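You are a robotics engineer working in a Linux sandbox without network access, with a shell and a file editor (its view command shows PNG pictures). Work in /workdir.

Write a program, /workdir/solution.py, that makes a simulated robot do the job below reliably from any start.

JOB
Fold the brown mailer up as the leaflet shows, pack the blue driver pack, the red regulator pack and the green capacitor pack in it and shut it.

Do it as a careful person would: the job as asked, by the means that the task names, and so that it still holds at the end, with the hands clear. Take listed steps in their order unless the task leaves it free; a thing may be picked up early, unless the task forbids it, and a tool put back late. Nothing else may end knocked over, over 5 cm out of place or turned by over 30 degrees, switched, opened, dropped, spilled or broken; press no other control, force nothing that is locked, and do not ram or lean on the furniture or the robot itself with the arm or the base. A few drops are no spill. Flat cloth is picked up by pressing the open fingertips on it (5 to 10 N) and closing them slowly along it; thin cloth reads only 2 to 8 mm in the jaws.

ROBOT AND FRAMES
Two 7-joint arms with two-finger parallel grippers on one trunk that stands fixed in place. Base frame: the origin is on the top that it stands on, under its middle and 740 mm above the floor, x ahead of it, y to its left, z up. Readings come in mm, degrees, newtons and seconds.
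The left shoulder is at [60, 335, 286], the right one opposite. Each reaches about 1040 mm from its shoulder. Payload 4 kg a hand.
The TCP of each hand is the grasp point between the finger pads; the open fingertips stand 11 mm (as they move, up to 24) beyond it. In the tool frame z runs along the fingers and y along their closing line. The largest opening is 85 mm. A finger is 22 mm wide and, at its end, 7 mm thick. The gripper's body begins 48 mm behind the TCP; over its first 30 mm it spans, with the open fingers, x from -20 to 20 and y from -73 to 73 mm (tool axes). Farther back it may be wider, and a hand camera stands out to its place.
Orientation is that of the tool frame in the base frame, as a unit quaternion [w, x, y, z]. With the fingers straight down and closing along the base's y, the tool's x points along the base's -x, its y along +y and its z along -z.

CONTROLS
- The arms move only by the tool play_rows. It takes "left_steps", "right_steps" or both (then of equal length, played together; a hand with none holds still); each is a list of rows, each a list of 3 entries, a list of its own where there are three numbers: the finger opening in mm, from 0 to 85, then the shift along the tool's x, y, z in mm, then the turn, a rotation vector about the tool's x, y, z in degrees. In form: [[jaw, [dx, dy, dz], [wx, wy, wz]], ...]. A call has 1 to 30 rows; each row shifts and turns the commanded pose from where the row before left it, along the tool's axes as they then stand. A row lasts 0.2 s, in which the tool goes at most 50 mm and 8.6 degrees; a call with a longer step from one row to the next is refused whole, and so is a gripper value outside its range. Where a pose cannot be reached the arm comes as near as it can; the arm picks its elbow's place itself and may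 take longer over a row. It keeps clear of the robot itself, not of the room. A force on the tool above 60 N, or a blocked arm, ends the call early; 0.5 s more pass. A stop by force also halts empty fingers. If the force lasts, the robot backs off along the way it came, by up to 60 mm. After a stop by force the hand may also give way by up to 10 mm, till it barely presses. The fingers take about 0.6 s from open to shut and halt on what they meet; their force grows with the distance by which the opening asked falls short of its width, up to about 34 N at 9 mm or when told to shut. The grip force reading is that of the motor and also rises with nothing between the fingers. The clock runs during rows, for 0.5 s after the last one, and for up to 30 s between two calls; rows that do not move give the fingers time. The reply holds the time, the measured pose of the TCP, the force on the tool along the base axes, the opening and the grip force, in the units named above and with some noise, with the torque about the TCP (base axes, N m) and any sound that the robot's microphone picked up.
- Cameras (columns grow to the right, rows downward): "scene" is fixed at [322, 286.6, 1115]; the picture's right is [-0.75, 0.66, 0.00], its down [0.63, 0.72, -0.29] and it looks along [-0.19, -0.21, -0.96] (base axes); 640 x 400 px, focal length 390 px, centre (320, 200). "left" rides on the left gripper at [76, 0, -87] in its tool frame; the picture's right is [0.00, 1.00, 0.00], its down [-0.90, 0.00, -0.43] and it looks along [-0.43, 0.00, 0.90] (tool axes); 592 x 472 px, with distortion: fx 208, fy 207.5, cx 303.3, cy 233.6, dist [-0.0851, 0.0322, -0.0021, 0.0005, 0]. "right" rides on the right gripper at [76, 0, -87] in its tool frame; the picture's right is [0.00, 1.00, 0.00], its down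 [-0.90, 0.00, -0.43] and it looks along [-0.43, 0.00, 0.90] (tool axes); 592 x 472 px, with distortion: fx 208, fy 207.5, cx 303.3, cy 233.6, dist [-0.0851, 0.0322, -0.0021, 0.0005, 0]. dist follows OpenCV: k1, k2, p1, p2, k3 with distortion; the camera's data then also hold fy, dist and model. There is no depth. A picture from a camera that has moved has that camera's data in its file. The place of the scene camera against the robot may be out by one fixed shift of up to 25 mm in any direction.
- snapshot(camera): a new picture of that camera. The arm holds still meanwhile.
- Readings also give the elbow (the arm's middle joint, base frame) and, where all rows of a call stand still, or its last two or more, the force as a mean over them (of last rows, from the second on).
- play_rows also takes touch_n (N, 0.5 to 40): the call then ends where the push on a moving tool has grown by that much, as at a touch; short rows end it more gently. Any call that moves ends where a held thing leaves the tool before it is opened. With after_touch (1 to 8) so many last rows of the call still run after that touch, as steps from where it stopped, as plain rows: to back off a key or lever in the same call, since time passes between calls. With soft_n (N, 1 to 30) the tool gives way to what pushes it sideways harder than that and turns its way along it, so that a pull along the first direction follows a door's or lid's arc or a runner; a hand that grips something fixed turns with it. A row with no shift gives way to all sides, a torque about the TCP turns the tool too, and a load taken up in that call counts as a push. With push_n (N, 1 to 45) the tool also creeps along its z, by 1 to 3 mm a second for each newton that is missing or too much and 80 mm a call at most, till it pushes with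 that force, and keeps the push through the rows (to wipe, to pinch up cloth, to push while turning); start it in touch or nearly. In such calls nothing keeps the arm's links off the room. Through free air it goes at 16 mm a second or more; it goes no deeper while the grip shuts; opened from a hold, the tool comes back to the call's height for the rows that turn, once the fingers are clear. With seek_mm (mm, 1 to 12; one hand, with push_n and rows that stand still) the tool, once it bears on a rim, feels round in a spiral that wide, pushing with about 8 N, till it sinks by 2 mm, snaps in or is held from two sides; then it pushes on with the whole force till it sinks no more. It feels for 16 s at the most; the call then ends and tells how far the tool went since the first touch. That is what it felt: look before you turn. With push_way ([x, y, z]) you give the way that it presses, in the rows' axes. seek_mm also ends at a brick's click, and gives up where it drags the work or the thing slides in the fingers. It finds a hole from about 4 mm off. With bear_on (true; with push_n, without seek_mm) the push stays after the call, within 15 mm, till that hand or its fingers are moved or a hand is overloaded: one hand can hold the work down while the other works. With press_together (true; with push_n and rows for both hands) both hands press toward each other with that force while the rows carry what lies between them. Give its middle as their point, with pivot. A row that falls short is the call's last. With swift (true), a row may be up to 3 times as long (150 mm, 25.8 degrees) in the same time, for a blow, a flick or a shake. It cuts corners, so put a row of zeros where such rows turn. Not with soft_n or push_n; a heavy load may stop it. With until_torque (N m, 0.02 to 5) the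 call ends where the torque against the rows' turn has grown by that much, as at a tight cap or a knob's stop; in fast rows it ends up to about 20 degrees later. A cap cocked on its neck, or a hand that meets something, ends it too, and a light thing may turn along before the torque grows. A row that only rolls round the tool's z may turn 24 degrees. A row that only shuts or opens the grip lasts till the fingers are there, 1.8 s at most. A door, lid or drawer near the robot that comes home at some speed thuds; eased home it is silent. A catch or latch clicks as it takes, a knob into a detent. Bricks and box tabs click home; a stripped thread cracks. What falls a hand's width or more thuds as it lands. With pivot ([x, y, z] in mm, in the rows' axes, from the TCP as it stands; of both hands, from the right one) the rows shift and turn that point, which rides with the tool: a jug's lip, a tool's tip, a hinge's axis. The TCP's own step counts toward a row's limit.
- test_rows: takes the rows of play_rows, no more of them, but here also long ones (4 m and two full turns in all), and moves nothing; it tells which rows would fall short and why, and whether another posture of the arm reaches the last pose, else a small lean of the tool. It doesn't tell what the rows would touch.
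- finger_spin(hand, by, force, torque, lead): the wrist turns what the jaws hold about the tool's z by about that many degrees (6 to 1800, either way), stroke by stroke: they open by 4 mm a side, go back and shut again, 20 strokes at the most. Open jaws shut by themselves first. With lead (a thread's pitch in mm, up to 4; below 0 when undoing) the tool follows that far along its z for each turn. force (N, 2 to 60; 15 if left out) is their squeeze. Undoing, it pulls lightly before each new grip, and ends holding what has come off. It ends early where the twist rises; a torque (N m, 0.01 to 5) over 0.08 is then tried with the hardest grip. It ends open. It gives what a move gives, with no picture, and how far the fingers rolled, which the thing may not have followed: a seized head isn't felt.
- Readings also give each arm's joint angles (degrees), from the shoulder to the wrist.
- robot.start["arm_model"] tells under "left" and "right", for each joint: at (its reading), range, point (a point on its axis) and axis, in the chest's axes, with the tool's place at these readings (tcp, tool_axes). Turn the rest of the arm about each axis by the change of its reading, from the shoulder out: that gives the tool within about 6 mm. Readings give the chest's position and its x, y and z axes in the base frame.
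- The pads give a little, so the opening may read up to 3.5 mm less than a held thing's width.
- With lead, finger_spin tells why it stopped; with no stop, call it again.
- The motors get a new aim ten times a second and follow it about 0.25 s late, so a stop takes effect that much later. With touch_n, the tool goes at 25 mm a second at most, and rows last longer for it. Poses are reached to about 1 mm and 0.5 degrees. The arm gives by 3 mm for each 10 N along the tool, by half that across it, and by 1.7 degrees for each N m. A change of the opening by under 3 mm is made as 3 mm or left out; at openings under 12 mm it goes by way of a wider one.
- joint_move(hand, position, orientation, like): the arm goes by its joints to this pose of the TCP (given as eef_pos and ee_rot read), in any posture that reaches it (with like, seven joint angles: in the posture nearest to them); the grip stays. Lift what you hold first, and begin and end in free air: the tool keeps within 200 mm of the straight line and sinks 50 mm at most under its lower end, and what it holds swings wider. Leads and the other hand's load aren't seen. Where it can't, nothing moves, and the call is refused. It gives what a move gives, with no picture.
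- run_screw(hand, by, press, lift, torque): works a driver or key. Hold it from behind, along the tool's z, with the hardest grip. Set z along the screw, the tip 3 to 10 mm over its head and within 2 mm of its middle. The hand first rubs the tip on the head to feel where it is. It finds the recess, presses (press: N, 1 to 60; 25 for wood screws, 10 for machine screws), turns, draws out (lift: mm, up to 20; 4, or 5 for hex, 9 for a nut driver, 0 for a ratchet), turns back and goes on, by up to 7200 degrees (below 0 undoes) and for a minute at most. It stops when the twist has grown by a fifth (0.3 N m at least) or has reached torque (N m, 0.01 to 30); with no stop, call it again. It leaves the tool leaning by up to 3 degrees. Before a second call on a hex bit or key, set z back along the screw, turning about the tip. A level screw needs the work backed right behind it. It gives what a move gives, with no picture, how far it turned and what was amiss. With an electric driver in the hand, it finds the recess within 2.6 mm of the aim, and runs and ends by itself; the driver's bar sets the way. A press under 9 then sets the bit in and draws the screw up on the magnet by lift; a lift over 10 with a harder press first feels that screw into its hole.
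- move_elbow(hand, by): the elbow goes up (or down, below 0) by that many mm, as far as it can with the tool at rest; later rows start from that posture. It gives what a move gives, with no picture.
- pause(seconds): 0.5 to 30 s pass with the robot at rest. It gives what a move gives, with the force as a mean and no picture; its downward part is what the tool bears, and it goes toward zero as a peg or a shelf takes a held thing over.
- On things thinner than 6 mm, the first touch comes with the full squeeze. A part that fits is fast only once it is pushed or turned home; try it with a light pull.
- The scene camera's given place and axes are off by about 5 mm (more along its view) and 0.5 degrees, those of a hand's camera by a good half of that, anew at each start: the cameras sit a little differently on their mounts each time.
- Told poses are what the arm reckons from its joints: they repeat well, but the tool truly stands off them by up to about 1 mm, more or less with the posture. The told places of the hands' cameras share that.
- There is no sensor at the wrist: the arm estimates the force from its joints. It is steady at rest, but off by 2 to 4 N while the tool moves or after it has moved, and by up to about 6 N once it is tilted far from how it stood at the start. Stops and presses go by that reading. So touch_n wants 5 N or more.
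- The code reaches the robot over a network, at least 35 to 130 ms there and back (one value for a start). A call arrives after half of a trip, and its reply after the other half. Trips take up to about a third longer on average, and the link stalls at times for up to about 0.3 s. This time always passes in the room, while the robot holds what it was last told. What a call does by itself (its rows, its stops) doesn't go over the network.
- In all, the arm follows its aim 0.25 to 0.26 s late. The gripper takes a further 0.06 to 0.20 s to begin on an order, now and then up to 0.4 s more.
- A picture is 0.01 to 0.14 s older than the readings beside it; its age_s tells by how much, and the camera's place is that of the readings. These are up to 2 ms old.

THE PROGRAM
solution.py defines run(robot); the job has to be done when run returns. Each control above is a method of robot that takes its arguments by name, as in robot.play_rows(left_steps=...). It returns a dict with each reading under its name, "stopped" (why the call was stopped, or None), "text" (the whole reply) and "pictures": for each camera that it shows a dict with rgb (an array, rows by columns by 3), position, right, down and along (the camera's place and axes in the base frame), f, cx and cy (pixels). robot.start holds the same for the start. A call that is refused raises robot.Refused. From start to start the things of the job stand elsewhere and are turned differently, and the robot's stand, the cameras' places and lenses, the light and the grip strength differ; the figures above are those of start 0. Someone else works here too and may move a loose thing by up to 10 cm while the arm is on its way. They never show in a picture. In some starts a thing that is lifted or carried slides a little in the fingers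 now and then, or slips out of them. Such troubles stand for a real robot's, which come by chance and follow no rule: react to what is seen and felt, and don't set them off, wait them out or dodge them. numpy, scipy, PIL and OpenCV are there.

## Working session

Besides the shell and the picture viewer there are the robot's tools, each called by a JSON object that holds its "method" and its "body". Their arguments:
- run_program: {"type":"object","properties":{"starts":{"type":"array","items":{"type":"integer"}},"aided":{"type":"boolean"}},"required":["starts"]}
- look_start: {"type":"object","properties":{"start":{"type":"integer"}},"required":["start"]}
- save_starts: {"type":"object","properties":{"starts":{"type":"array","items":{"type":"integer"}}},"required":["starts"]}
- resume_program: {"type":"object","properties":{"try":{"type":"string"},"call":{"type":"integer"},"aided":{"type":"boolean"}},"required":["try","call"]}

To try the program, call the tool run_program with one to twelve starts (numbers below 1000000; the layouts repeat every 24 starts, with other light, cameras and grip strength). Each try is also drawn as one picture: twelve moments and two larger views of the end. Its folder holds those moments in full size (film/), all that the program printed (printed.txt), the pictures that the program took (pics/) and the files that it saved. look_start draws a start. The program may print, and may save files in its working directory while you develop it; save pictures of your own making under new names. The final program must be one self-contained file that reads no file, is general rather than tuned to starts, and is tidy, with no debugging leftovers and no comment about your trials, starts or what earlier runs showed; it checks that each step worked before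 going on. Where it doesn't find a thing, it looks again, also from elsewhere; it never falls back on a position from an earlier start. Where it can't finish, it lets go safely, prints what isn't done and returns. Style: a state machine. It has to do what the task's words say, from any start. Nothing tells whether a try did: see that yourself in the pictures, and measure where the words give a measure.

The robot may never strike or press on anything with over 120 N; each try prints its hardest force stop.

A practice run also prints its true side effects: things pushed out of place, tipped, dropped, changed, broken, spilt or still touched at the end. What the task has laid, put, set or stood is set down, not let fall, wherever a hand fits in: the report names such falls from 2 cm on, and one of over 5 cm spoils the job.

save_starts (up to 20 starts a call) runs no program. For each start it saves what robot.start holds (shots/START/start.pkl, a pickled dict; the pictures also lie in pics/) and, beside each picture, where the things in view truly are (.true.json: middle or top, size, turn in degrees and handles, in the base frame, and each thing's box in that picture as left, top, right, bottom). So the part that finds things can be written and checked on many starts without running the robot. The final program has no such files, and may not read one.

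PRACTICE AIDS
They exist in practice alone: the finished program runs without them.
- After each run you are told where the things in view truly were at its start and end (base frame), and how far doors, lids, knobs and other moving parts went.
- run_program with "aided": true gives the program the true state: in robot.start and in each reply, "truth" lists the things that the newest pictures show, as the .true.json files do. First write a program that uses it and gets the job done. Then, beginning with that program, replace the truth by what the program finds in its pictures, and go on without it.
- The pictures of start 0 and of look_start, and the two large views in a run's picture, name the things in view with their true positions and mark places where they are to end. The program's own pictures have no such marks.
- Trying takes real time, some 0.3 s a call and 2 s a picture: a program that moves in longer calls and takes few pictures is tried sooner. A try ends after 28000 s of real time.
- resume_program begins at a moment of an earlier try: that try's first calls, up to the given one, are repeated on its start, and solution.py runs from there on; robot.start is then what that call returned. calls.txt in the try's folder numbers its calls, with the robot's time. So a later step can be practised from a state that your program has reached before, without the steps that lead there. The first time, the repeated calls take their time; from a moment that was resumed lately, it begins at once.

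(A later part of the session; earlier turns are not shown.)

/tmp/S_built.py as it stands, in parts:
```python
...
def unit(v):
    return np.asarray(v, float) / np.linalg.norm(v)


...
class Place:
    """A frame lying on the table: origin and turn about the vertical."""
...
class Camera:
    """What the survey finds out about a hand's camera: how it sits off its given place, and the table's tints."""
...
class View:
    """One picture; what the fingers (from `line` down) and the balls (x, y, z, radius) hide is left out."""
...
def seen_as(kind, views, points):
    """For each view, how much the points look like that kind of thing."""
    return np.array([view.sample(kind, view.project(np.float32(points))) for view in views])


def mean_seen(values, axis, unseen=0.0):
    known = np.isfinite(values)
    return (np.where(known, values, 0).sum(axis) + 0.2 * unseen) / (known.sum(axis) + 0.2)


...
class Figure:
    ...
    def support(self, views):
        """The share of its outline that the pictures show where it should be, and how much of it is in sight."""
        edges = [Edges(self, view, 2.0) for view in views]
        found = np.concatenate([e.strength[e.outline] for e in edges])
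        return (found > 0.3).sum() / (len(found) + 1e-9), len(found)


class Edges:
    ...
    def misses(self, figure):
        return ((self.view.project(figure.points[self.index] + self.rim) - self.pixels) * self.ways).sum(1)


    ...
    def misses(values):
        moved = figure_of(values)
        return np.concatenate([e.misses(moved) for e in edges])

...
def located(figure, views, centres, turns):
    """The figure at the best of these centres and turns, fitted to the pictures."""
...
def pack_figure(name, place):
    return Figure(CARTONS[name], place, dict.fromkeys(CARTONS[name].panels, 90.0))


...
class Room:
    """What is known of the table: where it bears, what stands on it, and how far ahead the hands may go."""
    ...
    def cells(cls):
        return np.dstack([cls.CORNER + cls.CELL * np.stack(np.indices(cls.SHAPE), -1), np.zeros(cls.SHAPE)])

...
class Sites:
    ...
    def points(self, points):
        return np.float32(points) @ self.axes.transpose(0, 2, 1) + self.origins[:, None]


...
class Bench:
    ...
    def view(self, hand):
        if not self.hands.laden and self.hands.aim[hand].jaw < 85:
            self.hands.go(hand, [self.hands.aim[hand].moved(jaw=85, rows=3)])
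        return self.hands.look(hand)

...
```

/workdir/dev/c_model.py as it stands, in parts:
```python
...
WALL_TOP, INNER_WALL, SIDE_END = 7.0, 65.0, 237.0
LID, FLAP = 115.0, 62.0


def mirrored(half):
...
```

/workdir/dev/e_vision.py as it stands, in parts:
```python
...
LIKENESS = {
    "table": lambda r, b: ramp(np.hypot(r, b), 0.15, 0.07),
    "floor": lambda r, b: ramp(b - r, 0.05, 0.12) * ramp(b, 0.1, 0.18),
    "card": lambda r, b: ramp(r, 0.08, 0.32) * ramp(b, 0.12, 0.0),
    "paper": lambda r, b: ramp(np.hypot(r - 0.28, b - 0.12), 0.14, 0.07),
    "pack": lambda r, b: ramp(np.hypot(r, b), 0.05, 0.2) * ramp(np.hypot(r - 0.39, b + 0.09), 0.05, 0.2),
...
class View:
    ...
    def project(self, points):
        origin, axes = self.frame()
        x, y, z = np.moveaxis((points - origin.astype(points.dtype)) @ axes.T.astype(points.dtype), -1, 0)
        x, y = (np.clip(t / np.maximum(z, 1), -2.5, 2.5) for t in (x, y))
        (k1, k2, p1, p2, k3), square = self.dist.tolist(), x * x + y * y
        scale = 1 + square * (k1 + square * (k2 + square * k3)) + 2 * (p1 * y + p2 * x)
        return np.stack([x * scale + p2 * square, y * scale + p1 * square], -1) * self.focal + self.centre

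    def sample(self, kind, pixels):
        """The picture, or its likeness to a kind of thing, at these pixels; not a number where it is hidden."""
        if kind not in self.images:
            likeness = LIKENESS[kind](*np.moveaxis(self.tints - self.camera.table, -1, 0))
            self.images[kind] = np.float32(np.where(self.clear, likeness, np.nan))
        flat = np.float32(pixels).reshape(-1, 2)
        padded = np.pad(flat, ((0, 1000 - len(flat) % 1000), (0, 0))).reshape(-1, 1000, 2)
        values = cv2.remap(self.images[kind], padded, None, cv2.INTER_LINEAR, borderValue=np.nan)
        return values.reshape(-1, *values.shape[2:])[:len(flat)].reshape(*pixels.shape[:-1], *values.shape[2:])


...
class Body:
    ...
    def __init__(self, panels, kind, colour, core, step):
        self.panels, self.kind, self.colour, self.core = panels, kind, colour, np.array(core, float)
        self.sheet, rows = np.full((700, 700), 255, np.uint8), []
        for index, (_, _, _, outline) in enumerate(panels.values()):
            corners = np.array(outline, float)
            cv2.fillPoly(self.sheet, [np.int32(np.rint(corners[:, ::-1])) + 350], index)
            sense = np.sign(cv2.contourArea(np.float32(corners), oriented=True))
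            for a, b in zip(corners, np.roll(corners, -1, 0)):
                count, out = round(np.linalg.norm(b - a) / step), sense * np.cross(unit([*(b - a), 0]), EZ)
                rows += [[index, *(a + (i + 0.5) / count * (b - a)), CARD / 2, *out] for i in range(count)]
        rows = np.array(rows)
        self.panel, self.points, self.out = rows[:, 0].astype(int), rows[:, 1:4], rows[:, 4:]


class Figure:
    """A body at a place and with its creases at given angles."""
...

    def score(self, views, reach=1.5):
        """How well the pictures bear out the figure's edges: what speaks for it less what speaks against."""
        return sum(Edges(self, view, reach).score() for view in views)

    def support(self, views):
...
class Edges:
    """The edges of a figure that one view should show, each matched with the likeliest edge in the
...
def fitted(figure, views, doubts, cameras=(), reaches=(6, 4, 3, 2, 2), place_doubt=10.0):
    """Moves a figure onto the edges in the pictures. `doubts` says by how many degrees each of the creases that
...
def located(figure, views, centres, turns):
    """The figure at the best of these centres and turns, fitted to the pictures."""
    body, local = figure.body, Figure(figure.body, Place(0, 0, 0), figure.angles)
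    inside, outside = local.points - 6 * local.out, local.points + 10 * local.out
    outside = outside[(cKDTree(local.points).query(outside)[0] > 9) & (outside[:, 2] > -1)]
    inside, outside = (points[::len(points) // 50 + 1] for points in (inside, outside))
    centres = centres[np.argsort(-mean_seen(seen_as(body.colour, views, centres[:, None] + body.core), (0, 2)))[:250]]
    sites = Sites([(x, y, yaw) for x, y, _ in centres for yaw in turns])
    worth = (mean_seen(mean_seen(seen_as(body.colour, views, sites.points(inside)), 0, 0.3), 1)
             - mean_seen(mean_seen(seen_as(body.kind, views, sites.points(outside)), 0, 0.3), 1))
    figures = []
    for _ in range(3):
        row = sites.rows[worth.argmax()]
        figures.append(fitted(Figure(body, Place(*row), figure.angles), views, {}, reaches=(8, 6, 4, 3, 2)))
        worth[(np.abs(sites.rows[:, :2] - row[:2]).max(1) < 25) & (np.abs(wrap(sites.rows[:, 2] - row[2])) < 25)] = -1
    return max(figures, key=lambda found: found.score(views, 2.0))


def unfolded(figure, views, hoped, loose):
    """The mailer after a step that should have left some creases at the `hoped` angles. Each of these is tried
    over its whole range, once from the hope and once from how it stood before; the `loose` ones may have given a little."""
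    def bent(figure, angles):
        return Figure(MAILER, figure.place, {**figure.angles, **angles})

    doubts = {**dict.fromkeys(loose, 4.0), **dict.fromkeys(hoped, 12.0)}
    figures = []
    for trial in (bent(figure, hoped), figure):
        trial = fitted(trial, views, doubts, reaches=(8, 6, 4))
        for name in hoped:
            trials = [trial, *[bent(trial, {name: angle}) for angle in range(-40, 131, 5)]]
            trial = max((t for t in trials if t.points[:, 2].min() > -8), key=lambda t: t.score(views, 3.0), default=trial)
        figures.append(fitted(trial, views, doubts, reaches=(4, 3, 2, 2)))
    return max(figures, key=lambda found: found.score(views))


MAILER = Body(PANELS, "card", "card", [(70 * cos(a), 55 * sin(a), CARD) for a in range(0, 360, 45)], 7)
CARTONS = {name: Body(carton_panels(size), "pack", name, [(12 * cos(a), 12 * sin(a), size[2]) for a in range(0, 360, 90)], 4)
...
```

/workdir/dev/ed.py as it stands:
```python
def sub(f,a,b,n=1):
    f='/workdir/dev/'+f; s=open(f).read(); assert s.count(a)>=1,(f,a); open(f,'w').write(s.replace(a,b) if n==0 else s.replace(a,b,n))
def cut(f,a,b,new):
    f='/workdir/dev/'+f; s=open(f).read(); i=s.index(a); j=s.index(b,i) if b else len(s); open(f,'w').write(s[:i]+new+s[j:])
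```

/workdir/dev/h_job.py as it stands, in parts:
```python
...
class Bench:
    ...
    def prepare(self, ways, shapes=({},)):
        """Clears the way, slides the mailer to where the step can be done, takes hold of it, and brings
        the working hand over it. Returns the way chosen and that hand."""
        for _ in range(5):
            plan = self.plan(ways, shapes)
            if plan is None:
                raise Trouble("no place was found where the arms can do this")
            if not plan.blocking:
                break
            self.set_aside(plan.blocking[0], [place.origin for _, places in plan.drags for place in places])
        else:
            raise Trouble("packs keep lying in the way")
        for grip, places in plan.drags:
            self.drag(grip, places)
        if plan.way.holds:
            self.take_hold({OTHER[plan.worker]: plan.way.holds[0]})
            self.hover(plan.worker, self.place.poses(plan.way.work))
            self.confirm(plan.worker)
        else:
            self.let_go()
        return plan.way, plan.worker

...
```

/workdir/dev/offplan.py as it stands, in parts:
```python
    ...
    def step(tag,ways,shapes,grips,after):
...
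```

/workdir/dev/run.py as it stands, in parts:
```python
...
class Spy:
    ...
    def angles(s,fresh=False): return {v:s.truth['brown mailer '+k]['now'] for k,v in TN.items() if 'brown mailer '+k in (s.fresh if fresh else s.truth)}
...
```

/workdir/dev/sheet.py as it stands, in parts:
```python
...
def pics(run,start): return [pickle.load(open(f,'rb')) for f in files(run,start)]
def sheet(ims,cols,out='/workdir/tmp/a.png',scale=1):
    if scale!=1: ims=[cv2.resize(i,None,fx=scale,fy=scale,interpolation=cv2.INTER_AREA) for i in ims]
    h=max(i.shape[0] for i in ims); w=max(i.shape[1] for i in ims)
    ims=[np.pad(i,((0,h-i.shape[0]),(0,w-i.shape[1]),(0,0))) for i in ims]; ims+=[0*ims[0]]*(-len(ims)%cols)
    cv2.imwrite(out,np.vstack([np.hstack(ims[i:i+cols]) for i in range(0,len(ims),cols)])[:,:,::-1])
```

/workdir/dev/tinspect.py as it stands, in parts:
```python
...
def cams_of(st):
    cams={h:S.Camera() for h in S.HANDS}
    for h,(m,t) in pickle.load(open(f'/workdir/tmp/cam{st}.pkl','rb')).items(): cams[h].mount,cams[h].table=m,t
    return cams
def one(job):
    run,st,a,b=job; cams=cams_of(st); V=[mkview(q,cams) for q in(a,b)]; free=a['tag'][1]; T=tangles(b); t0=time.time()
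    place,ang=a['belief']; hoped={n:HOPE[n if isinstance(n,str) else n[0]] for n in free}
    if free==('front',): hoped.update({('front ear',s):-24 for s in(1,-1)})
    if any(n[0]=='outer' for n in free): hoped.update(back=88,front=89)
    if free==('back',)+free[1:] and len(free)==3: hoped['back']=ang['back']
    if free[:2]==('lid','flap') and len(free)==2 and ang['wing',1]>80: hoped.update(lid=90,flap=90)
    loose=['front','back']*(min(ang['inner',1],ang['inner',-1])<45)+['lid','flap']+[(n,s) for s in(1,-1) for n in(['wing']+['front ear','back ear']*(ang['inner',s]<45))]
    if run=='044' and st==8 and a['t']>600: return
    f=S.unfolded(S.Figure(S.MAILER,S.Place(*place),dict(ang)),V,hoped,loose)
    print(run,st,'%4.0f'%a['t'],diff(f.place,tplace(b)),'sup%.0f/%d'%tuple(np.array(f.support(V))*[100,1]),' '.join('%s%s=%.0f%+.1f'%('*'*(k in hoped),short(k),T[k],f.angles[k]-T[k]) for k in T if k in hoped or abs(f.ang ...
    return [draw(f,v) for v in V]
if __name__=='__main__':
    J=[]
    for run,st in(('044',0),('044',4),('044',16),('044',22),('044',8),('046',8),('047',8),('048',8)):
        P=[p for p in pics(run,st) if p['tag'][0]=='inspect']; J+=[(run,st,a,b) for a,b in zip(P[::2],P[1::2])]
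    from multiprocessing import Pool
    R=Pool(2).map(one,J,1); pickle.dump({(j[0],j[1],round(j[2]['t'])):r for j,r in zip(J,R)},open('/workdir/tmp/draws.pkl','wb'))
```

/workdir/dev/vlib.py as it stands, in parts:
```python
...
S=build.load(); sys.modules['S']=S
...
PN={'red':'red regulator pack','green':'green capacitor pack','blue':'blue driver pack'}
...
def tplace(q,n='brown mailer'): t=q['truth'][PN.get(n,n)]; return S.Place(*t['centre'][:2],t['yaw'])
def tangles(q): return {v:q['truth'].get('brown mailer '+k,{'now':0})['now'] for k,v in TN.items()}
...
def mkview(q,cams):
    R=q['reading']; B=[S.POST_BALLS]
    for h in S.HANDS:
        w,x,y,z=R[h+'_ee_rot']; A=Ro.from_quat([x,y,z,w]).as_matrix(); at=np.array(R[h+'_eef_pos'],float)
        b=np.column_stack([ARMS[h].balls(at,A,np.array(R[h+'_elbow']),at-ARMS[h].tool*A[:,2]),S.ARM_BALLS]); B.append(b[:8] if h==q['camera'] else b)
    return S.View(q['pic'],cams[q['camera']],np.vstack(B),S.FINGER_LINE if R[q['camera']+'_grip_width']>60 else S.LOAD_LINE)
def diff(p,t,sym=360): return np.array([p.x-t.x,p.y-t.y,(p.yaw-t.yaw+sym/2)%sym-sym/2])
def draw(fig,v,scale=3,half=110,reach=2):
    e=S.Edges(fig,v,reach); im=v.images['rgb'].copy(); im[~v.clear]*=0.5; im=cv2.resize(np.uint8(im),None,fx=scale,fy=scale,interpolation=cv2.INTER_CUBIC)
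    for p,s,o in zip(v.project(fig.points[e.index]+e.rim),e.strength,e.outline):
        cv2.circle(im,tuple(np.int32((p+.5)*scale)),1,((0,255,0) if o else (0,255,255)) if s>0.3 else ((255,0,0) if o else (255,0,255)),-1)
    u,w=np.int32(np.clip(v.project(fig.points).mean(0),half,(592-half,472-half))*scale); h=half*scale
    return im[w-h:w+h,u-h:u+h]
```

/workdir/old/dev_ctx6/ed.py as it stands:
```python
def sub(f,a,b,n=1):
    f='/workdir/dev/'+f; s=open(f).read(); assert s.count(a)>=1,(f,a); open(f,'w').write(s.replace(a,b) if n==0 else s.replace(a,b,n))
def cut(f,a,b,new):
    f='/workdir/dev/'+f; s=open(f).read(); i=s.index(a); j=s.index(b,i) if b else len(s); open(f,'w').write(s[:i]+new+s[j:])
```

```bash
cd /workdir; grep -h "click" runs/04[346]_start*/log.txt | head -20; dev/py - <<'E'
from ed import *
sub('e_vision.py','''    def score(self, views, reach=1.5):
        """How well the pictures bear out the figure's edges: what speaks for it less what speaks against."""
        return sum(Edges(self, view, reach).score() for view in views)
''','''    def cover(self, view):
        """The pixels within the figure that look like it, less those that do not."""
        mask = np.zeros(view.clear.shape, np.uint8)
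        for pixels in np.split(view.project(self.points), np.flatnonzero(np.diff(self.body.panel)) + 1):
            cv2.fillPoly(mask, [np.int32(8 * pixels)], 1, shift=3)
        return np.nansum(2 * view.image(self.body.kind)[mask > 0] - 1)

    def score(self, views, reach=1.5):
        """How well the pictures bear the figure out: what speaks for it less what speaks against."""
        return sum(Edges(self, view, reach).score() + 0.03 * self.cover(view) for view in views)
''')
cut('e_vision.py','''    def sample(self, kind''','''        flat = np.float32''','''    def image(self, kind):
        """The picture, or its likeness to a kind of thing; that is not a number where the view is hidden."""
        if kind not in self.images:
            likeness = LIKENESS[kind](*np.moveaxis(self.tints - self.camera.table, -1, 0))
            self.images[kind] = np.float32(np.where(self.clear, likeness, np.nan))
        return self.images[kind]

    def sample(self, kind, pixels):
''')
sub('e_vision.py','cv2.remap(self.images[kind]','cv2.remap(self.image(kind)')
cut('e_vision.py','def unfolded(','MAILER = Body','''def loose_creases(angles):
    """The creases that have been bent and are not held square by a rolled side wall."""
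    rolled = [side for side in (1, -1) if angles["inner", side] == 90]
    held = [*product(("front ear", "back ear", "outer", "top", "inner"), rolled), *["front", "back"] * (len(rolled) == 2)]
    return [name for name, angle in angles.items() if angle != 0 and name not in held]


def unfolded(figure, views, outcomes):
    """The mailer after a step. Each outcome is a guess at the creases that the step bends, the first being the
    hoped one; they are tried over their whole range, though leaving the hope takes some evidence."""
    def bent(trial, angles):
        return Figure(MAILER, trial.place, {**trial.angles, **angles})

    def worth(trial, reach):
        doubt = sum(min(abs(trial.angles[name] - angle) / 5, 5) for name, angle in outcomes[0].items())
        return trial.score(views, reach) - doubt + 5 * min(trial.points[:, 2].min() + 3, 0)

    figures = []
    for outcome in outcomes:
        trial = fitted(bent(figure, outcome), views, {}, reaches=(6, 4), place_doubt=1.0)
        loose = loose_creases({**trial.angles, **{name: angle or 1 for name, angle in outcome.items()}})
        for name in 2 * [name for name in outcome if name in loose]:
            trial = max((bent(trial, {name: angle}) for angle in range(-40, 126, 5)), key=lambda t: worth(t, 3.0))
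        doubts = {name: 8.0 if name in outcome else 3.0 for name in loose}
        figures.append(fitted(trial, views, doubts, reaches=(4, 3, 2, 2)))
    return max(figures, key=lambda trial: worth(trial, 1.5))


''')
sub('e_vision.py','[(70 * cos(a), 55 * sin(a), CARD) for a in range(0, 360, 45)]','[(r * cos(a), r * sin(a), CARD) for a in range(0, 360, 30) for r in (50, 115)]')
cut('tinspect.py',"    loose=","    print(run",'''    if run=='044' and st==8 and a['t']>600: return
    ang={k:(0.0 if abs(v)<1.6 else v) for k,v in ang.items()}
    for s in(1,-1):
        if ang['inner',s]>70: ang.update({(n,s):90 for n in('front ear','back ear','outer','top','inner')})
    if ang['inner',1]==ang['inner',-1]==90: ang.update(front=90,back=90)
    O=[hoped,{k:ang[k] for k in hoped}]
    if any(n[0]=='outer' for n in free):
        s=free[-1][1]; hoped.update({'front':90,'back':90,('front ear',s):90,('back ear',s):90}); O.append({('outer',s):50,('top',s):56,('inner',s):42})
    f=S.unfolded(S.Figure(S.MAILER,S.Place(*place),dict(ang)),V,O)
''')
E
dev/py dev/tsurvey.py | grep  sup; dev/py dev/tinspect.py
```

```text
   >>440 heard: click, click
   >>511 heard: click, click
   >>915 heard: click, click
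   >>481 heard: click, click
   >>579 heard: click, click
1 [ 1.2 -1.6 -0. ] [ 0.2  0.5 -0.2] 8384>9139 sup[  99.4 2776. ] bias -0.02 sd 0.37 t1.7,0.3
   red [ 0.  -0.3 -0.3] sup[ 96.9 817. ] t0.7 green [-0.4  0.4  1.4] sup[ 92.8 937. ] t0.6 blue [0.  1.3 0.7] sup[ 98.3 996. ] t0.7
0 [ 1.7  1.1 -0.3] [ 0.6  0.7 -0.3] 7863>8059 sup[  98.7 2168. ] bias -0.05 sd 0.33 t2.3,0.3
   red [  24.8 -230.7   41.2] sup[ 17.3 923. ] t0.8 green [0.2 0.1 0.5] sup[ 91.7 592. ] t0.7 blue [-0.   1.3  0.5] sup[  98. 1164.] t0.7
2 [-0.6 -0.4 -0.6] [-0.9 -0.3 -0.5] 8761>9450 sup[  99.2 2820. ] bias 0.05 sd 0.37 t2.0,0.3
   red [-2.3 -0.8 -0.8] sup[ 99.2 709. ] t0.7 green [ 1.  -0.8 -0.3] sup[ 91.9 744. ] t0.6 blue [-0.2  1.   0.4] sup[  98.4 1021. ] t0.7
4 [  -0.7   -0.4 -179.9] [ -0.7  -0.5 180. ] 4075>4267 sup[  71.9 1829. ] bias -0.04 sd 0.32 t1.9,0.3
   red [-0.1 -0.9 -0.3] sup[  97.3 1004. ] t0.7 green [-0.1 -0.   0.5] sup[ 93. 454.] t0.6 blue [ 0.2 -1.7 -0.1] sup[ 99.3 304. ] t0.6
8 [-0.9  0.7  0. ] [-0.2  0.3 -0. ] 8422>8790 sup[  99.3 2435. ] bias -0.04 sd 0.31 t2.0,0.4
   red [ 0.   0.2 -0.5] sup[ 97.3 731. ] t0.7 green [-1.2 -0.1  0.4] sup[ 94.8 873. ] t0.7 blue [-1.   0.8  0.5] sup[ 97.8 946. ] t0.8
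16 [-0.1  1.2 -0.3] [ 1.   0.3 -0.2] 8440>8940 sup[  98.7 2668. ] bias -0.16 sd 0.36 t2.2,0.4
   red [-0.3  0.7  1.2] sup[ 98.4 883. ] t0.8 green [ 1.7 -0.5 -0.2] sup[ 85.9 559. ] t0.8 blue [1.9 0.1 0.8] sup[ 96.2 952. ] t0.8
21 [-0.6  1.6  0.5] [-1.   1.9  0.5] 7146>7532 sup[  98.3 2260. ] bias -0.05 sd 0.39 t2.8,0.4
   red [-1.5  2.6  0.2] sup[  96.6 1002. ] t0.8 green [-1.8  2.1  0.5] sup[ 94.3 671. ] t0.8 blue [-1.1  0.7  0.5] sup[ 97.9 829. ] t0.9
22 [-0.1 -1.4 -0.5] [-0.4 -1.2 -0.4] 7530>7963 sup[  98.8 2446. ] bias -0.10 sd 0.40 t2.5,0.4
   red [-0.8 -1.1  1.2] sup[ 98. 915.] t0.9 green [-1.9 -0.7  1. ] sup[ 83.1 207. ] t0.8 blue [ 1.5 -2.2  0.6] sup[ 96.4 957. ] t0.8
044 0  129 [0.6 1.1 0.2] sup100/294 *F=0-1.0 *fe-=0+0.1 *fe+=0+1.1 t2
044 0  185 [0.9 1.4 0.5] sup100/328 *F=4+1.0 *fe-=0-3.6 *fe+=0-1.6 t3
044 0  335 [ 0.5  0.7 -0. ] sup94/499 *B=70-0.2 *L=-20+1.8 t2
044 0  242 [ 1.2  0.6 -0.3] sup96/341 *F=90-0.2 *fe-=-24+1.8 *fe+=-24+0.2 t2
044 4  159 [-0.9  0.5 -0.4] sup97/545 *F=90+0.4 *fe-=-25+0.2 *fe+=-25+0.8 t2
044 0  423 [ 1.3  0.3 -0. ] sup95/359 *B=66+0.7 *fe+=90-2.6 *be+=87-2.6 t3
044 16  242 [ 0.5  0.7 -0.2] sup92/446 *B=71+0.2 *L=-19+1.1 t2
044 16  165 [0.6 0.6 0.1] sup96/441 *F=88-0.4 *fe-=-19+0.8 *fe+=-19-0.8 t3
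044 16  304 [1.4 0.7 0.6] sup94/403 *B=63+0.3 *fe+=90-1.9 *be+=85-0.8 t3
044 16  387 [1.4 0.9 0.2] sup96/384 *B=64+0.4 *fe-=90-1.7 *be-=88+0.3 t4
044 16  454 [ 1.6 -0.8  0.5] sup93/363 *F=88+0.2 *B=91-0.4 *fe-=90+0.5 *be-=90+0.5 *o-=90+0.3 *t-=81+9.3 *i-=99-8.6 t5
044 16  524 [1.8 1.6 0.1] sup94/237 *F=89+0.9 *B=90-0.3 t-=81+9.2 i-=98-8.5 *fe+=90+0.5 *be+=90+0.5 *o+=90+0.3 *t+=81+9.3 *i+=99-8.6 t4
044 22  245 [-0.8  0.   0.2] sup93/467 *B=70+0.4 *L=-18+0.5 t2
044 22  155 [-0.1 -1.1  0.5] sup95/452 *F=91-0.4 *fe-=-30-0.1 *fe+=-30-0.2 t3
044 22  341 [-0.2 -0.9  0.1] sup95/424 *B=64+0.9 *fe-=90-1.0 *be-=85+1.1 t3
044 22  437 [-0.4 -0.2 -0.1] sup95/397 *B=61+0.5 fe-=89-2.1 *fe+=90-2.5 *be+=87+1.0 t3
044 8  253 [-0.8  0.5 -0.4] sup96/496 *B=70+0.1 *L=-18+1.0 t2
044 8  154 [ 0.1 -0.3 -0. ] sup98/416 *F=88+0.4 *fe-=-20+0.5 *fe+=-20+0.1 t3
044 8  340 [-0.7  0.2 -0.4] sup97/397 *B=59+0.8 *fe+=89-2.2 *be+=85+0.1 t3
044 8  432 [-0.2  0.4 -0.3] sup98/472 *B=62+0.9 *fe-=90-1.4 *be-=88+0.3 t3
044 8  586 [-0.9 -0.1 -0.2] sup95/335 *F=88+0.1 *B=83-0.3 t-=78+11.8 i-=101-11.0 *fe+=90-6.3 *be+=90-5.7 *o+=90+1.4 *t+=74-59.2 *i+=106-98.5 t4
044 8  500 [-0.9  0.3  0.5] sup96/286 *F=88+0.7 *B=90-0.4 *fe-=90+0.5 *be-=90+0.5 *o-=90+0.3 *t-=77+13.1 *i-=102-12.3 t5
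046 8  594 [-0.9 -0.7 -0.1] sup95/234 *F=89-0.0 *B=90-0.4 *fe+=90-0.3 *be+=90-4.1 *o+=90-1.6 *t+=88+30.4 *i+=91-28.2 t3
047 8  658 [ 0.  -0.4 -0. ] sup96/288  t0
047 8  699 [0.5 0.1 0. ] sup95/270  t0
047 8  744 [ 0.5 -0.1  0. ] sup96/268  t0
046 8  500 [-0.7  1.  -0.2] sup96/291 *F=89+0.5 *B=90-0.2 *fe-=90+0.5 *be-=90+0.5 *o-=90+0.4 *t-=90+0.1 *i-=90+0.5 t5
047 8  802 [ 0.9 -0.3 -0.1] sup96/247 *L=-18-1.2 *T=67+2.3 t2
047 8  864 [ 0.3 -0.3 -0.1] sup97/229 *L=-19+0.0 *T=67+2.2 *w+=88-2.9 t3
047 8  947 [ 0.1 -1.1  0. ] sup99/253 *L=-17+0.0 *T=66+2.7 *w-=92-0.3 t3
047 8 1031 [-16.4  26.8   0.6] sup48/224 *L=-38+18.6 *T=65+26.2 t+=88+2.4 t2
047 8 1091 [-0.7  0.3 -1. ] sup67/193 *L=41+56.6 *T=82+13.2 t+=88+2.5 t2
048 8 1035 [-0.6  0.7 -0.6] sup88/216 *L=91+6.5 *T=88+6.2 w-=89+3.0 w+=91-2.5 t2
```

```bash
cd /workdir; dev/py - <<'E'
from tinspect import *
P=[p for p in pics('047',8) if p['tag'][0]=='inspect'][-2:]; cams=cams_of(8); V=[mkview(q,cams) for q in P]; T=tangles(P[1])
print(P[0]['belief'],tplace(P[1]))
ims=[]
for L,Tf in((41,82),(41,65),(60,65),(90,90),(97,95)):
    f=S.Figure(S.MAILER,tplace(P[1]),{**T,'lid':L,'flap':Tf}); print(L,Tf,[(round(S.Edges(f,v,3).score()),round(.03*f.cover(v))) for v in V],f.support(V))
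    if L in(41,97) and Tf>80: ims+=[draw(f,v,3,80) for v in V]
P=pics('044',0)[:16]; cams=cams_of(0); V=[mkview(q,cams) for q in P]; c=S.Room.cells()
for k,z in(('red',22),('green',22),('blue',22),('card',2)):
    m=S.mean_seen(S.seen_as(k,V,c+[0,0,z]),0); ims.append(np.repeat(np.uint8(255*m[::-1,::-1])[...,None],3,2))
sheet(ims,4)
E
```

```text
((224.0, -29.0, 31.0), {'bottom': 0.0, 'front': 89.3, 'back': 88.8, 'lid': -38.0, 'flap': 65.3, ('front ear', 1): 89.5, ('back ear', 1): 89.5, ('outer', 1): 89.6, ('top', 1): 87.6, ('inner', 1): 91.8, ('wing', 1): 87.8, ('front ear', -1): 89.5, ('back ear', -1): 89.5, ('outer', -1): 89.6, ('top', -1): 88.7, ('inner', -1): 90.7, ('wing', -1): 91.9}) (219.0, -33.0, 31.0 deg)
41 82 [(35, 217), (55, 135)] (np.float64(0.6666666666634461), 207)
41 65 [(30, 216), (48, 135)] (np.float64(0.6399999999968), 200)
60 65 [(15, 165), (29, 110)] (np.float64(0.5489130434752777), 184)
90 90 [(41, 217), (61, 135)] (np.float64(0.668269230766018), 208)
97 95 [(40, 217), (61, 135)] (np.float64(0.668269230766018), 208)
```

View /workdir/tmp/a.png

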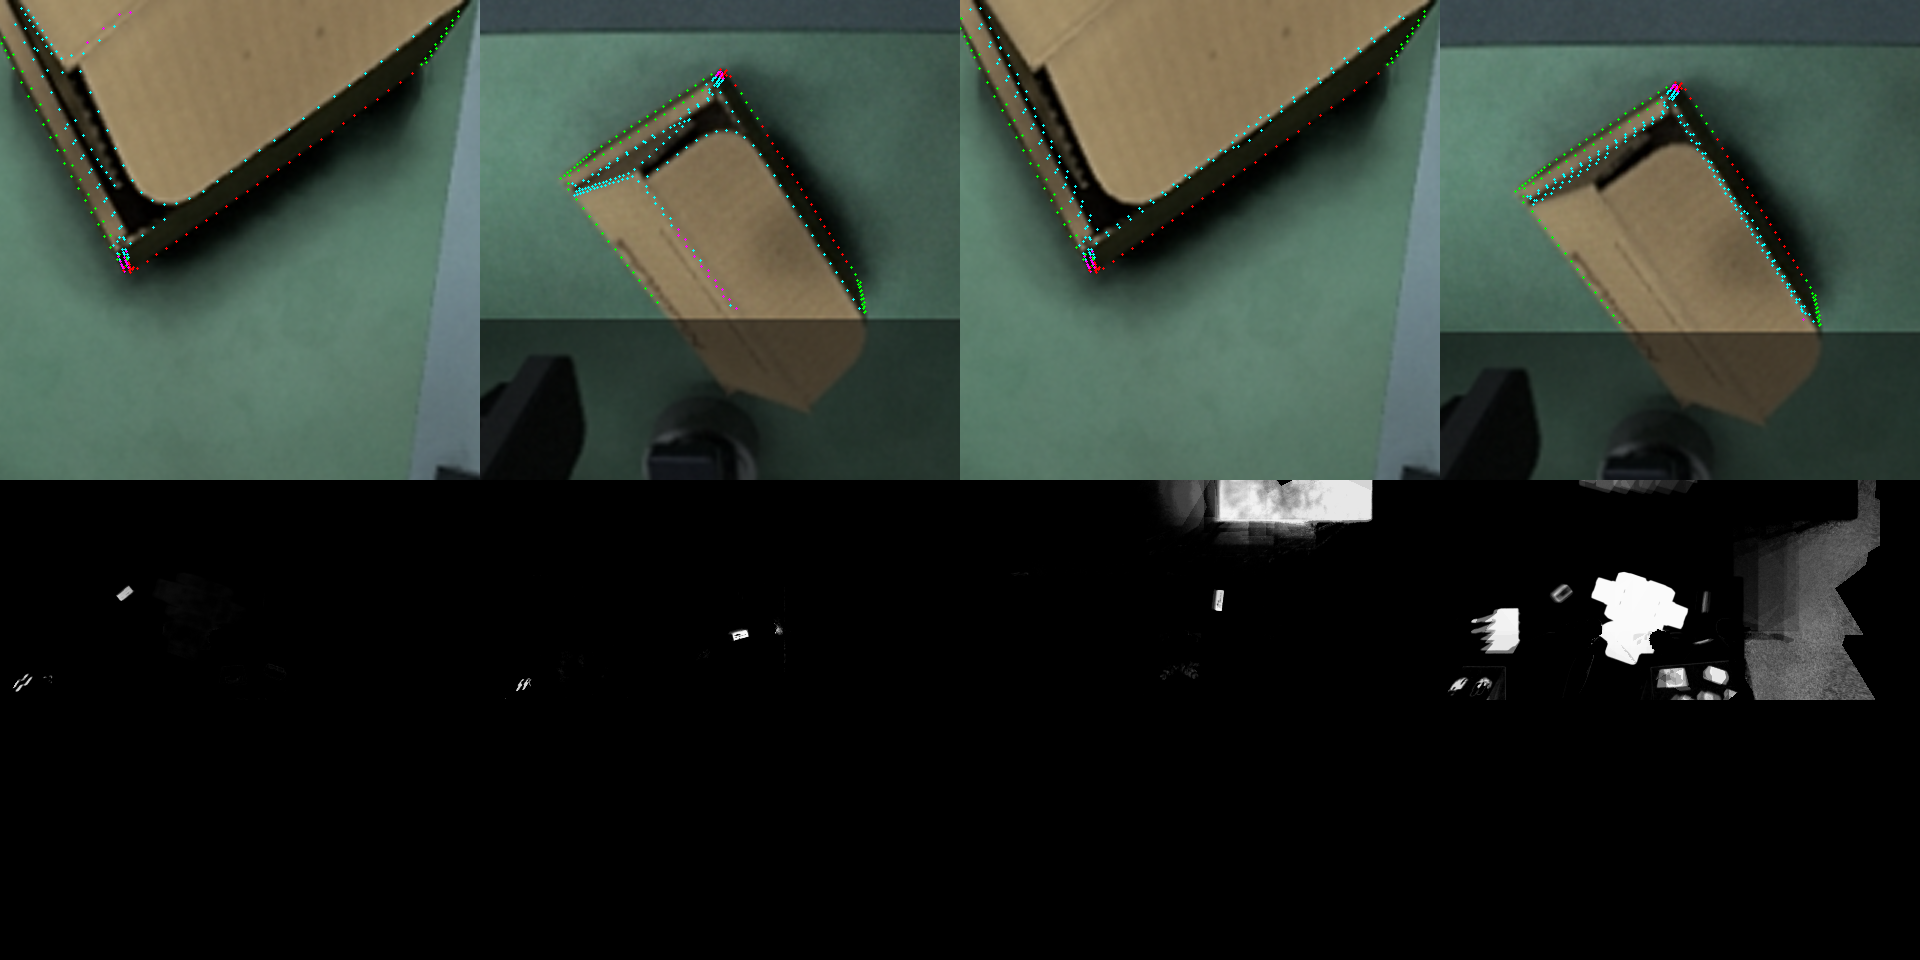

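```bash
cd /workdir; dev/py - <<'E'
from tinspect import *
from itertools import combinations
P=pics('044',0)[:16]; cams=cams_of(0); V=[mkview(q,cams) for q in P]
print([q['truth'].get(PN['red'],{}).get('centre') for q in P[::3]])
f=S.fitted(S.pack_figure('red',tplace(P[-1],'red')),V,{}); print(f.place,f.support(V),f.score(V,2))
# viewpoint analysis
pic=dict(P[0]['pic']); cam=S.Camera(); cam.table=np.zeros(2,np.float32)
def fake(off,target,h=430):
    c=np.array([*off,h])+target*[1,1,0]; z=S.unit(target-c); y=S.unit(np.cross(z,[0.3,1,0.01])); x=np.cross(y,z); A=np.column_stack([x,y,z])
    p=dict(pic,position=c,right=A@[0,1,0],down=A@[-.9,0,-.436],along=A@[-.436,0,.9],rgb=np.full((472,592,3),100,np.uint8)); return S.View(p,cam,np.array([[0,0,-9e3,1.]]),S.FINGER_LINE)
Z=dict.fromkeys(S.PANELS,0.); R={(n,s):90 for n in('front ear','back ear','outer','top','inner') for s in(1,-1)}
st={'front':({'front':89,('front ear',1):-22,('front ear',-1):-22},['front']),'back':({'front':89,'back':65,'lid':-15},['front','back','lid']),
 'roll1':({'front':89,'back':89,'lid':-15,**{k:v for k,v in R.items() if k[1]>0 or 'ear' in k[0]}},['front','back','lid']),
 'wing':({**R,'front':90,'back':90,'lid':-15,'flap':67,('wing',1):90,('wing',-1):90},['lid','flap',('wing',1),('wing',-1)]),
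 'ajar':({**R,'front':90,'back':90,'lid':75,'flap':100,('wing',1):90,('wing',-1):90},['lid']),'half':({**R,'front':90,'back':90,'lid':41,'flap':82,('wing',1):90,('wing',-1):90},['lid'])}
offs=[(0,0),(0,-150),(0,150),(170,0),(-170,0),(130,-110),(-130,-110),(130,110),(-130,110)]; H={}
for k,(a,names) in st.items():
    a={**Z,**a}; f=S.Figure(S.MAILER,S.Place(0,0,0),a); t=(f.points.min(0)+f.points.max(0))/2
    for o in offs:
        e=S.Edges(f,fake(o,t),2); m=e.misses(f)
        J=np.column_stack([(e.misses(S.Figure(S.MAILER,S.Place(*d[:3]),{**a,**{n:a[n]+x for n,x in zip(names,d[3:])}}))-m)/.05 for d in .05*np.eye(3+len(names))])[e.outline]
        H[k,o]=J.T@J
res=[]
for n in(2,3):
  res=[]
  for c in combinations(offs,n):
    sd={k:np.sqrt(np.diag(np.linalg.inv(sum(H[k,o] for o in c)+1e-3*np.eye(len(H[k,c[0]])))))*2 for k in st}
    res.append((sum(np.sum(v[[0,1,*range(3,len(v))]]**2) for v in sd.values()),c,sd))
  for r in sorted(res,key=lambda r:r[0])[:4]: print('%.1f'%r[0],r[1],*[f'{k}{np.delete(v,2)}' for k,v in r[2].items()])
E
```

```text
[[234.0, 477.0, 11.0], [234.0, 477.0, 11.0], [234.0, 477.0, 11.0], [234.0, 477.0, 11.0], [234.0, 477.0, 11.0], [234.0, 477.0, 11.0]]
(233.9, 478.5, 128.7 deg) (np.float64(0.954478707781271), 681) 376.80238537939806
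7.9 ((0, -150), (0, 150)) front[0.3 0.2 0.5] back[0.3 0.3 0.7 0.4 0.6] roll1[0.3 0.3 0.7 0.5 0.7] wing[0.3 0.3 0.3 1.  1.  1.1] ajar[0.3 0.3 1. ] half[0.3 0.3 0.4]
8.3 ((0, -150), (170, 0)) front[0.3 0.2 0.4] back[0.3 0.3 0.6 0.6 0.9] roll1[0.2 0.4 0.7 0.6 0.8] wing[0.3 0.4 0.3 0.9 1.  1. ] ajar[0.3 0.3 1.1] half[0.3 0.3 0.4]
8.6 ((0, -150), (-170, 0)) front[0.3 0.2 0.4] back[0.3 0.3 0.6 0.6 1. ] roll1[0.3 0.4 0.7 0.6 0.8] wing[0.3 0.4 0.3 0.8 0.9 1.1] ajar[0.4 0.2 1. ] half[0.3 0.3 0.4]
8.7 ((0, -150), (-130, 110)) front[0.3 0.2 0.5] back[0.3 0.3 0.7 0.6 0.8] roll1[0.3 0.4 0.8 0.6 0.8] wing[0.3 0.4 0.3 0.9 1.  1.1] ajar[0.3 0.3 1.1] half[0.3 0.3 0.4]
4.9 ((0, 0), (0, -150), (0, 150)) front[0.2 0.2 0.4] back[0.2 0.3 0.5 0.4 0.5] roll1[0.2 0.3 0.5 0.4 0.6] wing[0.2 0.3 0.2 0.8 0.7 0.8] ajar[0.3 0.2 0.9] half[0.2 0.2 0.4]
5.3 ((0, 0), (0, -150), (-130, 110)) front[0.3 0.2 0.4] back[0.2 0.3 0.5 0.5 0.6] roll1[0.2 0.3 0.5 0.5 0.6] wing[0.2 0.3 0.2 0.8 0.7 0.8] ajar[0.3 0.2 0.9] half[0.2 0.2 0.4]
5.4 ((0, 0), (0, -150), (130, 110)) front[0.2 0.2 0.4] back[0.2 0.3 0.5 0.4 0.6] roll1[0.2 0.4 0.5 0.5 0.6] wing[0.2 0.3 0.2 0.8 0.7 0.8] ajar[0.3 0.2 0.9] half[0.2 0.2 0.4]
5.4 ((0, 0), (0, -150), (170, 0)) front[0.2 0.2 0.4] back[0.2 0.3 0.4 0.5 0.8] roll1[0.2 0.3 0.5 0.5 0.6] wing[0.2 0.3 0.2 0.8 0.7 0.7] ajar[0.3 0.2 0.9] half[0.2 0.2 0.4]
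```

```bash
cd /workdir; dev/py - <<'E'
from tinspect import *
f0=S.fitted
def spy(fig,V,*a,**k):
    r=f0(fig,V,*a,**k); print('  ',fig.place,r.place,round(r.score(V,2)),r.support(V)); return r
S.fitted=spy
P=pics('044',0)[:16]; cams=cams_of(0); V=[mkview(q,cams) for q in P]
cells=S.Room.cells()[::2,::2].reshape(-1,3); cells=cells[(np.abs(cells[:,1])<850)&(cells[:,0]>-100)&(cells[:,0]<600)]
S.located(S.pack_figure('red',S.Place(0,0,0)),V,cells,range(0,180,12))
P=pics('044',4)[:16]; cams=cams_of(4); V=[mkview(q,cams) for q in P]; print(tplace(P[-1]))
S.located(S.Figure(S.MAILER,S.Place(0,0,0),{}),V,S.Room.cells()[::3,::3].reshape(-1,3),range(0,360,8))
E
```

```text
   (230.0, 240.0, 96.0 deg) (198.1, 233.3, 87.2 deg) -614 (np.float64(0.10075329566845503), 1062)
   (240.0, 250.0, 168.0 deg) (258.8, 246.3, 170.2 deg) -492 (np.float64(0.173347778981394), 923)
   (230.0, 240.0, 48.0 deg) (188.8, 233.2, 60.9 deg) -590 (np.float64(0.12964824120589985), 995)
(197.0, 367.0, -100.0 deg)
   (195.0, 370.0, 80.0 deg) (196.3, 366.5, 80.0 deg) 4274 (np.float64(0.7189721159099405), 1829)
   (315.0, 310.0, 32.0 deg) (315.6, 301.1, 33.0 deg) 3642 (np.float64(0.2166528583263394), 2414)
   (270.0, 400.0, 328.0 deg) (261.8, 398.1, 331.9 deg) 2058 (np.float64(0.16541729135424016), 2001)
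```

```bash
cd /workdir; dev/py - <<'E'
from ed import *
cut('e_vision.py','''    inside, outside = local.points - 6''','''    centres = centres''','''    inside, outside = local.points - 2 * body.step * local.out, local.points + 3 * body.step * local.out
    outside = outside[cKDTree(np.vstack([local.points, inside])[:, :2]).query(outside[:, :2])[0] > 2.8 * body.step]
    inside, outside = (points[::len(points) // 70 + 1] for points in (inside, outside))
''')
sub('e_vision.py','self.panels, self.kind, self.colour, self.core = panels, kind, colour, np.array(core, float)','self.panels, self.kind, self.colour, self.core, self.step = panels, kind, colour, np.array(core, float), step')
sub('e_vision.py','''             - mean_seen(mean_seen(seen_as(body.kind''','''             - 0.6 * mean_seen(mean_seen(seen_as(body.kind''')
sub('e_vision.py','for _ in range(3):\n        row','for _ in range(5):\n        row')
sub('e_vision.py','''            self.images[kind] = np.float32(np.where(self.clear, likeness, np.nan))''','''            self.images[kind] = np.float32(np.where(self.clear & (self.images["rgb"][..., 1] > 20), likeness, np.nan))''')
sub('e_vision.py','''        for name in 2 * [name for name in outcome if name in loose]:''','''        for name in 2 * [name for name in outcome if name in loose and name[0] not in SIDE_PANELS]:''')
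sub('e_vision.py','''product(("front ear", "back ear", "outer", "top", "inner"), rolled)''','''product(("front ear", "back ear", *SIDE_PANELS), rolled)''')
sub('c_model.py','''LID, FLAP = 115.0, 62.0
''','''LID, FLAP = 115.0, 62.0
SIDE_PANELS = ("outer", "top", "inner")
''')
sub('tsurvey.py','range(0,360,8)','range(0,360,6)')
E
dev/py dev/tsurvey.py | grep  sup; dev/py dev/tinspect.py | grep -E "t[+-]=| 1[0-9]{3} "
```

```text
1 [ 1.2 -1.6 -0. ] [ 0.2  0.5 -0.2] 8385>9140 sup[  99.4 2776. ] bias -0.02 sd 0.37 t3.9,0.4
   red [-0.1 -0.3 -0.5] sup[ 97.6 791. ] t1.2 green [-0.5  0.4  0.9] sup[ 93.3 935. ] t1.0 blue [-0.1  1.3  0.4] sup[ 98.1 946. ] t1.0
0 [ 1.7  1.1 -0.3] [ 0.6  0.7 -0.3] 7863>8059 sup[  98.7 2168. ] bias -0.05 sd 0.33 t5.0,0.4
   red [-0.1  1.4 -0.5] sup[ 96. 681.] t1.3 green [0.2 0.1 0.4] sup[ 91.6 592. ] t1.1 blue [-0.   1.2  0.5] sup[  97.6 1165. ] t1.1
2 [-0.4 -0.5 -0.5] [-0.9 -0.3 -0.5] 8758>9451 sup[  99.2 2820. ] bias 0.05 sd 0.37 t3.4,0.4
   red [-2.3 -0.9 -0.8] sup[ 98.7 685. ] t1.1 green [ 1.  -0.7 -0.2] sup[ 91.8 741. ] t1.0 blue [-0.2  1.   0.4] sup[  98.3 1014. ] t1.0
4 [-0.9 -0.5  0.2] [-1.1 -0.4  0. ] 7039>7356 sup[  98.7 2287. ] bias -0.05 sd 0.34 t7.4,0.6
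   red [-0.2 -1.1 -0.1] sup[  97.1 1003. ] t1.1 green [-0.1  0.5  0.3] sup[ 93.6 454. ] t0.9 blue [-0.2 -1.  -0.1] sup[ 99. 296.] t1.1
8 [-0.9  0.7  0. ] [-0.2  0.3 -0. ] 8422>8791 sup[  99.4 2435. ] bias -0.03 sd 0.32 t3.7,0.4
   red [-0.   0.1 -0.7] sup[ 96.4 729. ] t1.1 green [-1.2 -0.1  0.4] sup[ 94.6 873. ] t1.2 blue [-1.   0.8  0.5] sup[ 97.5 945. ] t1.4
16 [-0.1  1.2 -0.3] [ 1.   0.3 -0.2] 8439>8940 sup[  98.7 2668. ] bias -0.16 sd 0.36 t4.9,0.5
   red [-0.4  0.6 -0.1] sup[ 98.5 857. ] t1.2 green [ 1.7 -0.5 -0.1] sup[ 86.4 558. ] t1.0 blue [1.9 0.  0.7] sup[ 96.1 952. ] t1.2
21 [-0.6  1.6  0.5] [-1.   1.9  0.5] 7152>7539 sup[  98.5 2255. ] bias -0.04 sd 0.39 t4.9,0.4
   red [-1.5  2.6 -0. ] sup[ 96.7 959. ] t1.4 green [-1.8  2.1  0.9] sup[ 94.5 672. ] t1.0 blue [-1.1  0.7  0.7] sup[ 98.2 829. ] t1.5
22 [-0.1 -1.3 -0.5] [-0.4 -1.3 -0.4] 7530>7962 sup[  98.6 2442. ] bias -0.09 sd 0.40 t4.9,0.4
   red [-0.8 -1.1  1.2] sup[ 98.1 915. ] t1.3 green [-1.9 -0.8  1.1] sup[ 83.3 204. ] t1.2 blue [ 1.6 -2.1  0.7] sup[ 96.6 957. ] t1.3
044 16  524 [1.8 1.6 0.1] sup94/234 *F=89+0.9 *B=90-0.3 t-=81+9.2 i-=98-8.5 *fe+=90+0.5 *be+=90+0.5 *o+=90+0.3 *t+=81+9.3 *i+=99-8.6 t1
044 16  454 [ 1.6 -0.8  0.5] sup92/359 *F=88+0.3 *B=91-0.4 *fe-=90+0.5 *be-=90+0.5 *o-=90+0.3 *t-=81+9.3 *i-=99-8.6 t2
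044 8  586 [-1.1 -0.1 -0.2] sup63/333 *F=88+0.1 *B=83-0.1 t-=78+11.8 i-=101-11.0 *fe+=90-0.2 *be+=90-1.6 *o+=90-89.6 *t+=74-73.7 *i+=106-105.5 t1
044 8  500 [-0.9  0.3  0.5] sup96/286 *F=88+0.7 *B=90-0.4 *fe-=90+0.5 *be-=90+0.5 *o-=90+0.3 *t-=77+13.1 *i-=102-12.3 t2
046 8  594 [-0.2 -0.5 -0. ] sup92/246 *F=89+0.9 *B=90-0.1 *fe+=90+0.5 *be+=90+0.5 *o+=90+0.4 *t+=88+1.5 *i+=91-0.8 t1
046 8  500 [-0.7  1.  -0.2] sup96/291 *F=89+0.6 *B=90-0.2 *fe-=90+0.5 *be-=90+0.5 *o-=90+0.4 *t-=90+0.1 *i-=90+0.5 t2
047 8 1031 [-16.4  27.    0.3] sup48/223 *L=-38+23.0 *T=65+18.2 t+=88+2.4 t2
047 8 1091 [-0.9  0.1 -1.2] sup96/105 *L=41+54.4 *T=82+8.3 t+=88+2.5 t2
048 8 1035 [-0.7  0.5 -0.5] sup94/148 *L=91+2.8 *T=88+1.7 w-=89+3.0 w+=91-2.5 t2
```

```bash
cd /workdir; dev/py - <<'E'
from ed import *
sub('e_vision.py','''*["front", "back"] * (len(rolled) == 2)]''','''*["front"] * (len(rolled) == 2)]''')
E
dev/py dev/tinspect.py | grep -E "t[+-]=|^04[78]"; dev/py - <<'E'
from tinspect import *
ims=[]
for st in (0,1,2,4,8,16,21,22):
    P=pics('044',st)[:16]; cams=cams_of(st); V=[mkview(q,cams) for q in P]; c=S.Room.cells()
    t=S.seen_as('table',V,c); f=S.seen_as('floor',V,c); n=np.isfinite(t).sum(0)
    im=np.dstack([(n==0)*120,np.minimum((t>.5).sum(0),2)*120,np.minimum((f>.5).sum(0),2)*120]); ims.append(cv2.resize(np.uint8(im[::-1,::-1]),None,fx=1.4,fy=1.4))
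sheet(ims,3)
E
```

```text
044 16  454 [ 1.6 -0.8  0.5] sup92/359 *F=88+0.3 *B=91-0.4 *fe-=90+0.5 *be-=90+0.5 *o-=90+0.3 *t-=81+9.3 *i-=99-8.6 t2
044 16  524 [2.  1.5 0.1] sup93/236 *F=89+0.9 *B=90-0.9 t-=81+9.2 i-=98-8.5 *fe+=90+0.5 *be+=90+0.5 *o+=90+0.3 *t+=81+9.3 *i+=99-8.6 t2
044 8  586 [ 0.5 -0.3 -0. ] sup95/273 *F=88+1.6 *B=83-1.4 t-=78+11.8 i-=101-11.0 *fe+=90+0.5 *be+=90+0.5 *o+=90+0.2 *t+=74+16.3 *i+=106-15.5 t2
044 8  500 [-0.9  0.3  0.5] sup96/286 *F=88+0.7 *B=90-0.4 *fe-=90+0.5 *be-=90+0.5 *o-=90+0.3 *t-=77+13.1 *i-=102-12.3 t2
046 8  594 [ 0.2 -0.9 -0. ] sup95/243 *F=89+0.9 *B=90-1.2 *fe+=90+0.5 *be+=90+0.5 *o+=90+0.4 *t+=88+1.5 *i+=91-0.8 t1
047 8  658 [ 0.1 -0.6 -0. ] sup96/288  t0
046 8  500 [-0.7  1.  -0.2] sup96/291 *F=89+0.6 *B=90-0.2 *fe-=90+0.5 *be-=90+0.5 *o-=90+0.4 *t-=90+0.1 *i-=90+0.5 t2
047 8  699 [0.6 0.  0. ] sup95/269  t0
047 8  744 [ 0.7 -0.3  0. ] sup95/269  t0
047 8  802 [ 1.  -0.4 -0.1] sup96/246 *L=-18+0.5 *T=67+0.4 t2
047 8  864 [ 0.4 -0.2 -0.1] sup97/229 *L=-19-0.6 *T=67+1.3 *w+=88-2.6 t2
047 8 1031 [-16.4  26.9   0.2] sup49/222 B=89+2.0 *L=-38+22.1 *T=65+17.3 t+=88+2.4 t2
047 8  947 [ 0.1 -1.   0. ] sup99/251 *L=-17+0.3 *T=66+1.5 *w-=92-0.3 t3
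047 8 1091 [-0.8 -0.  -1.3] sup95/106 *L=41+49.6 *T=82+8.2 t+=88+2.5 t2
048 8 1035 [-0.7  0.5 -0.4] sup95/146 *L=91+2.2 *T=88+1.6 w-=89+3.0 w+=91-2.5 t2
```

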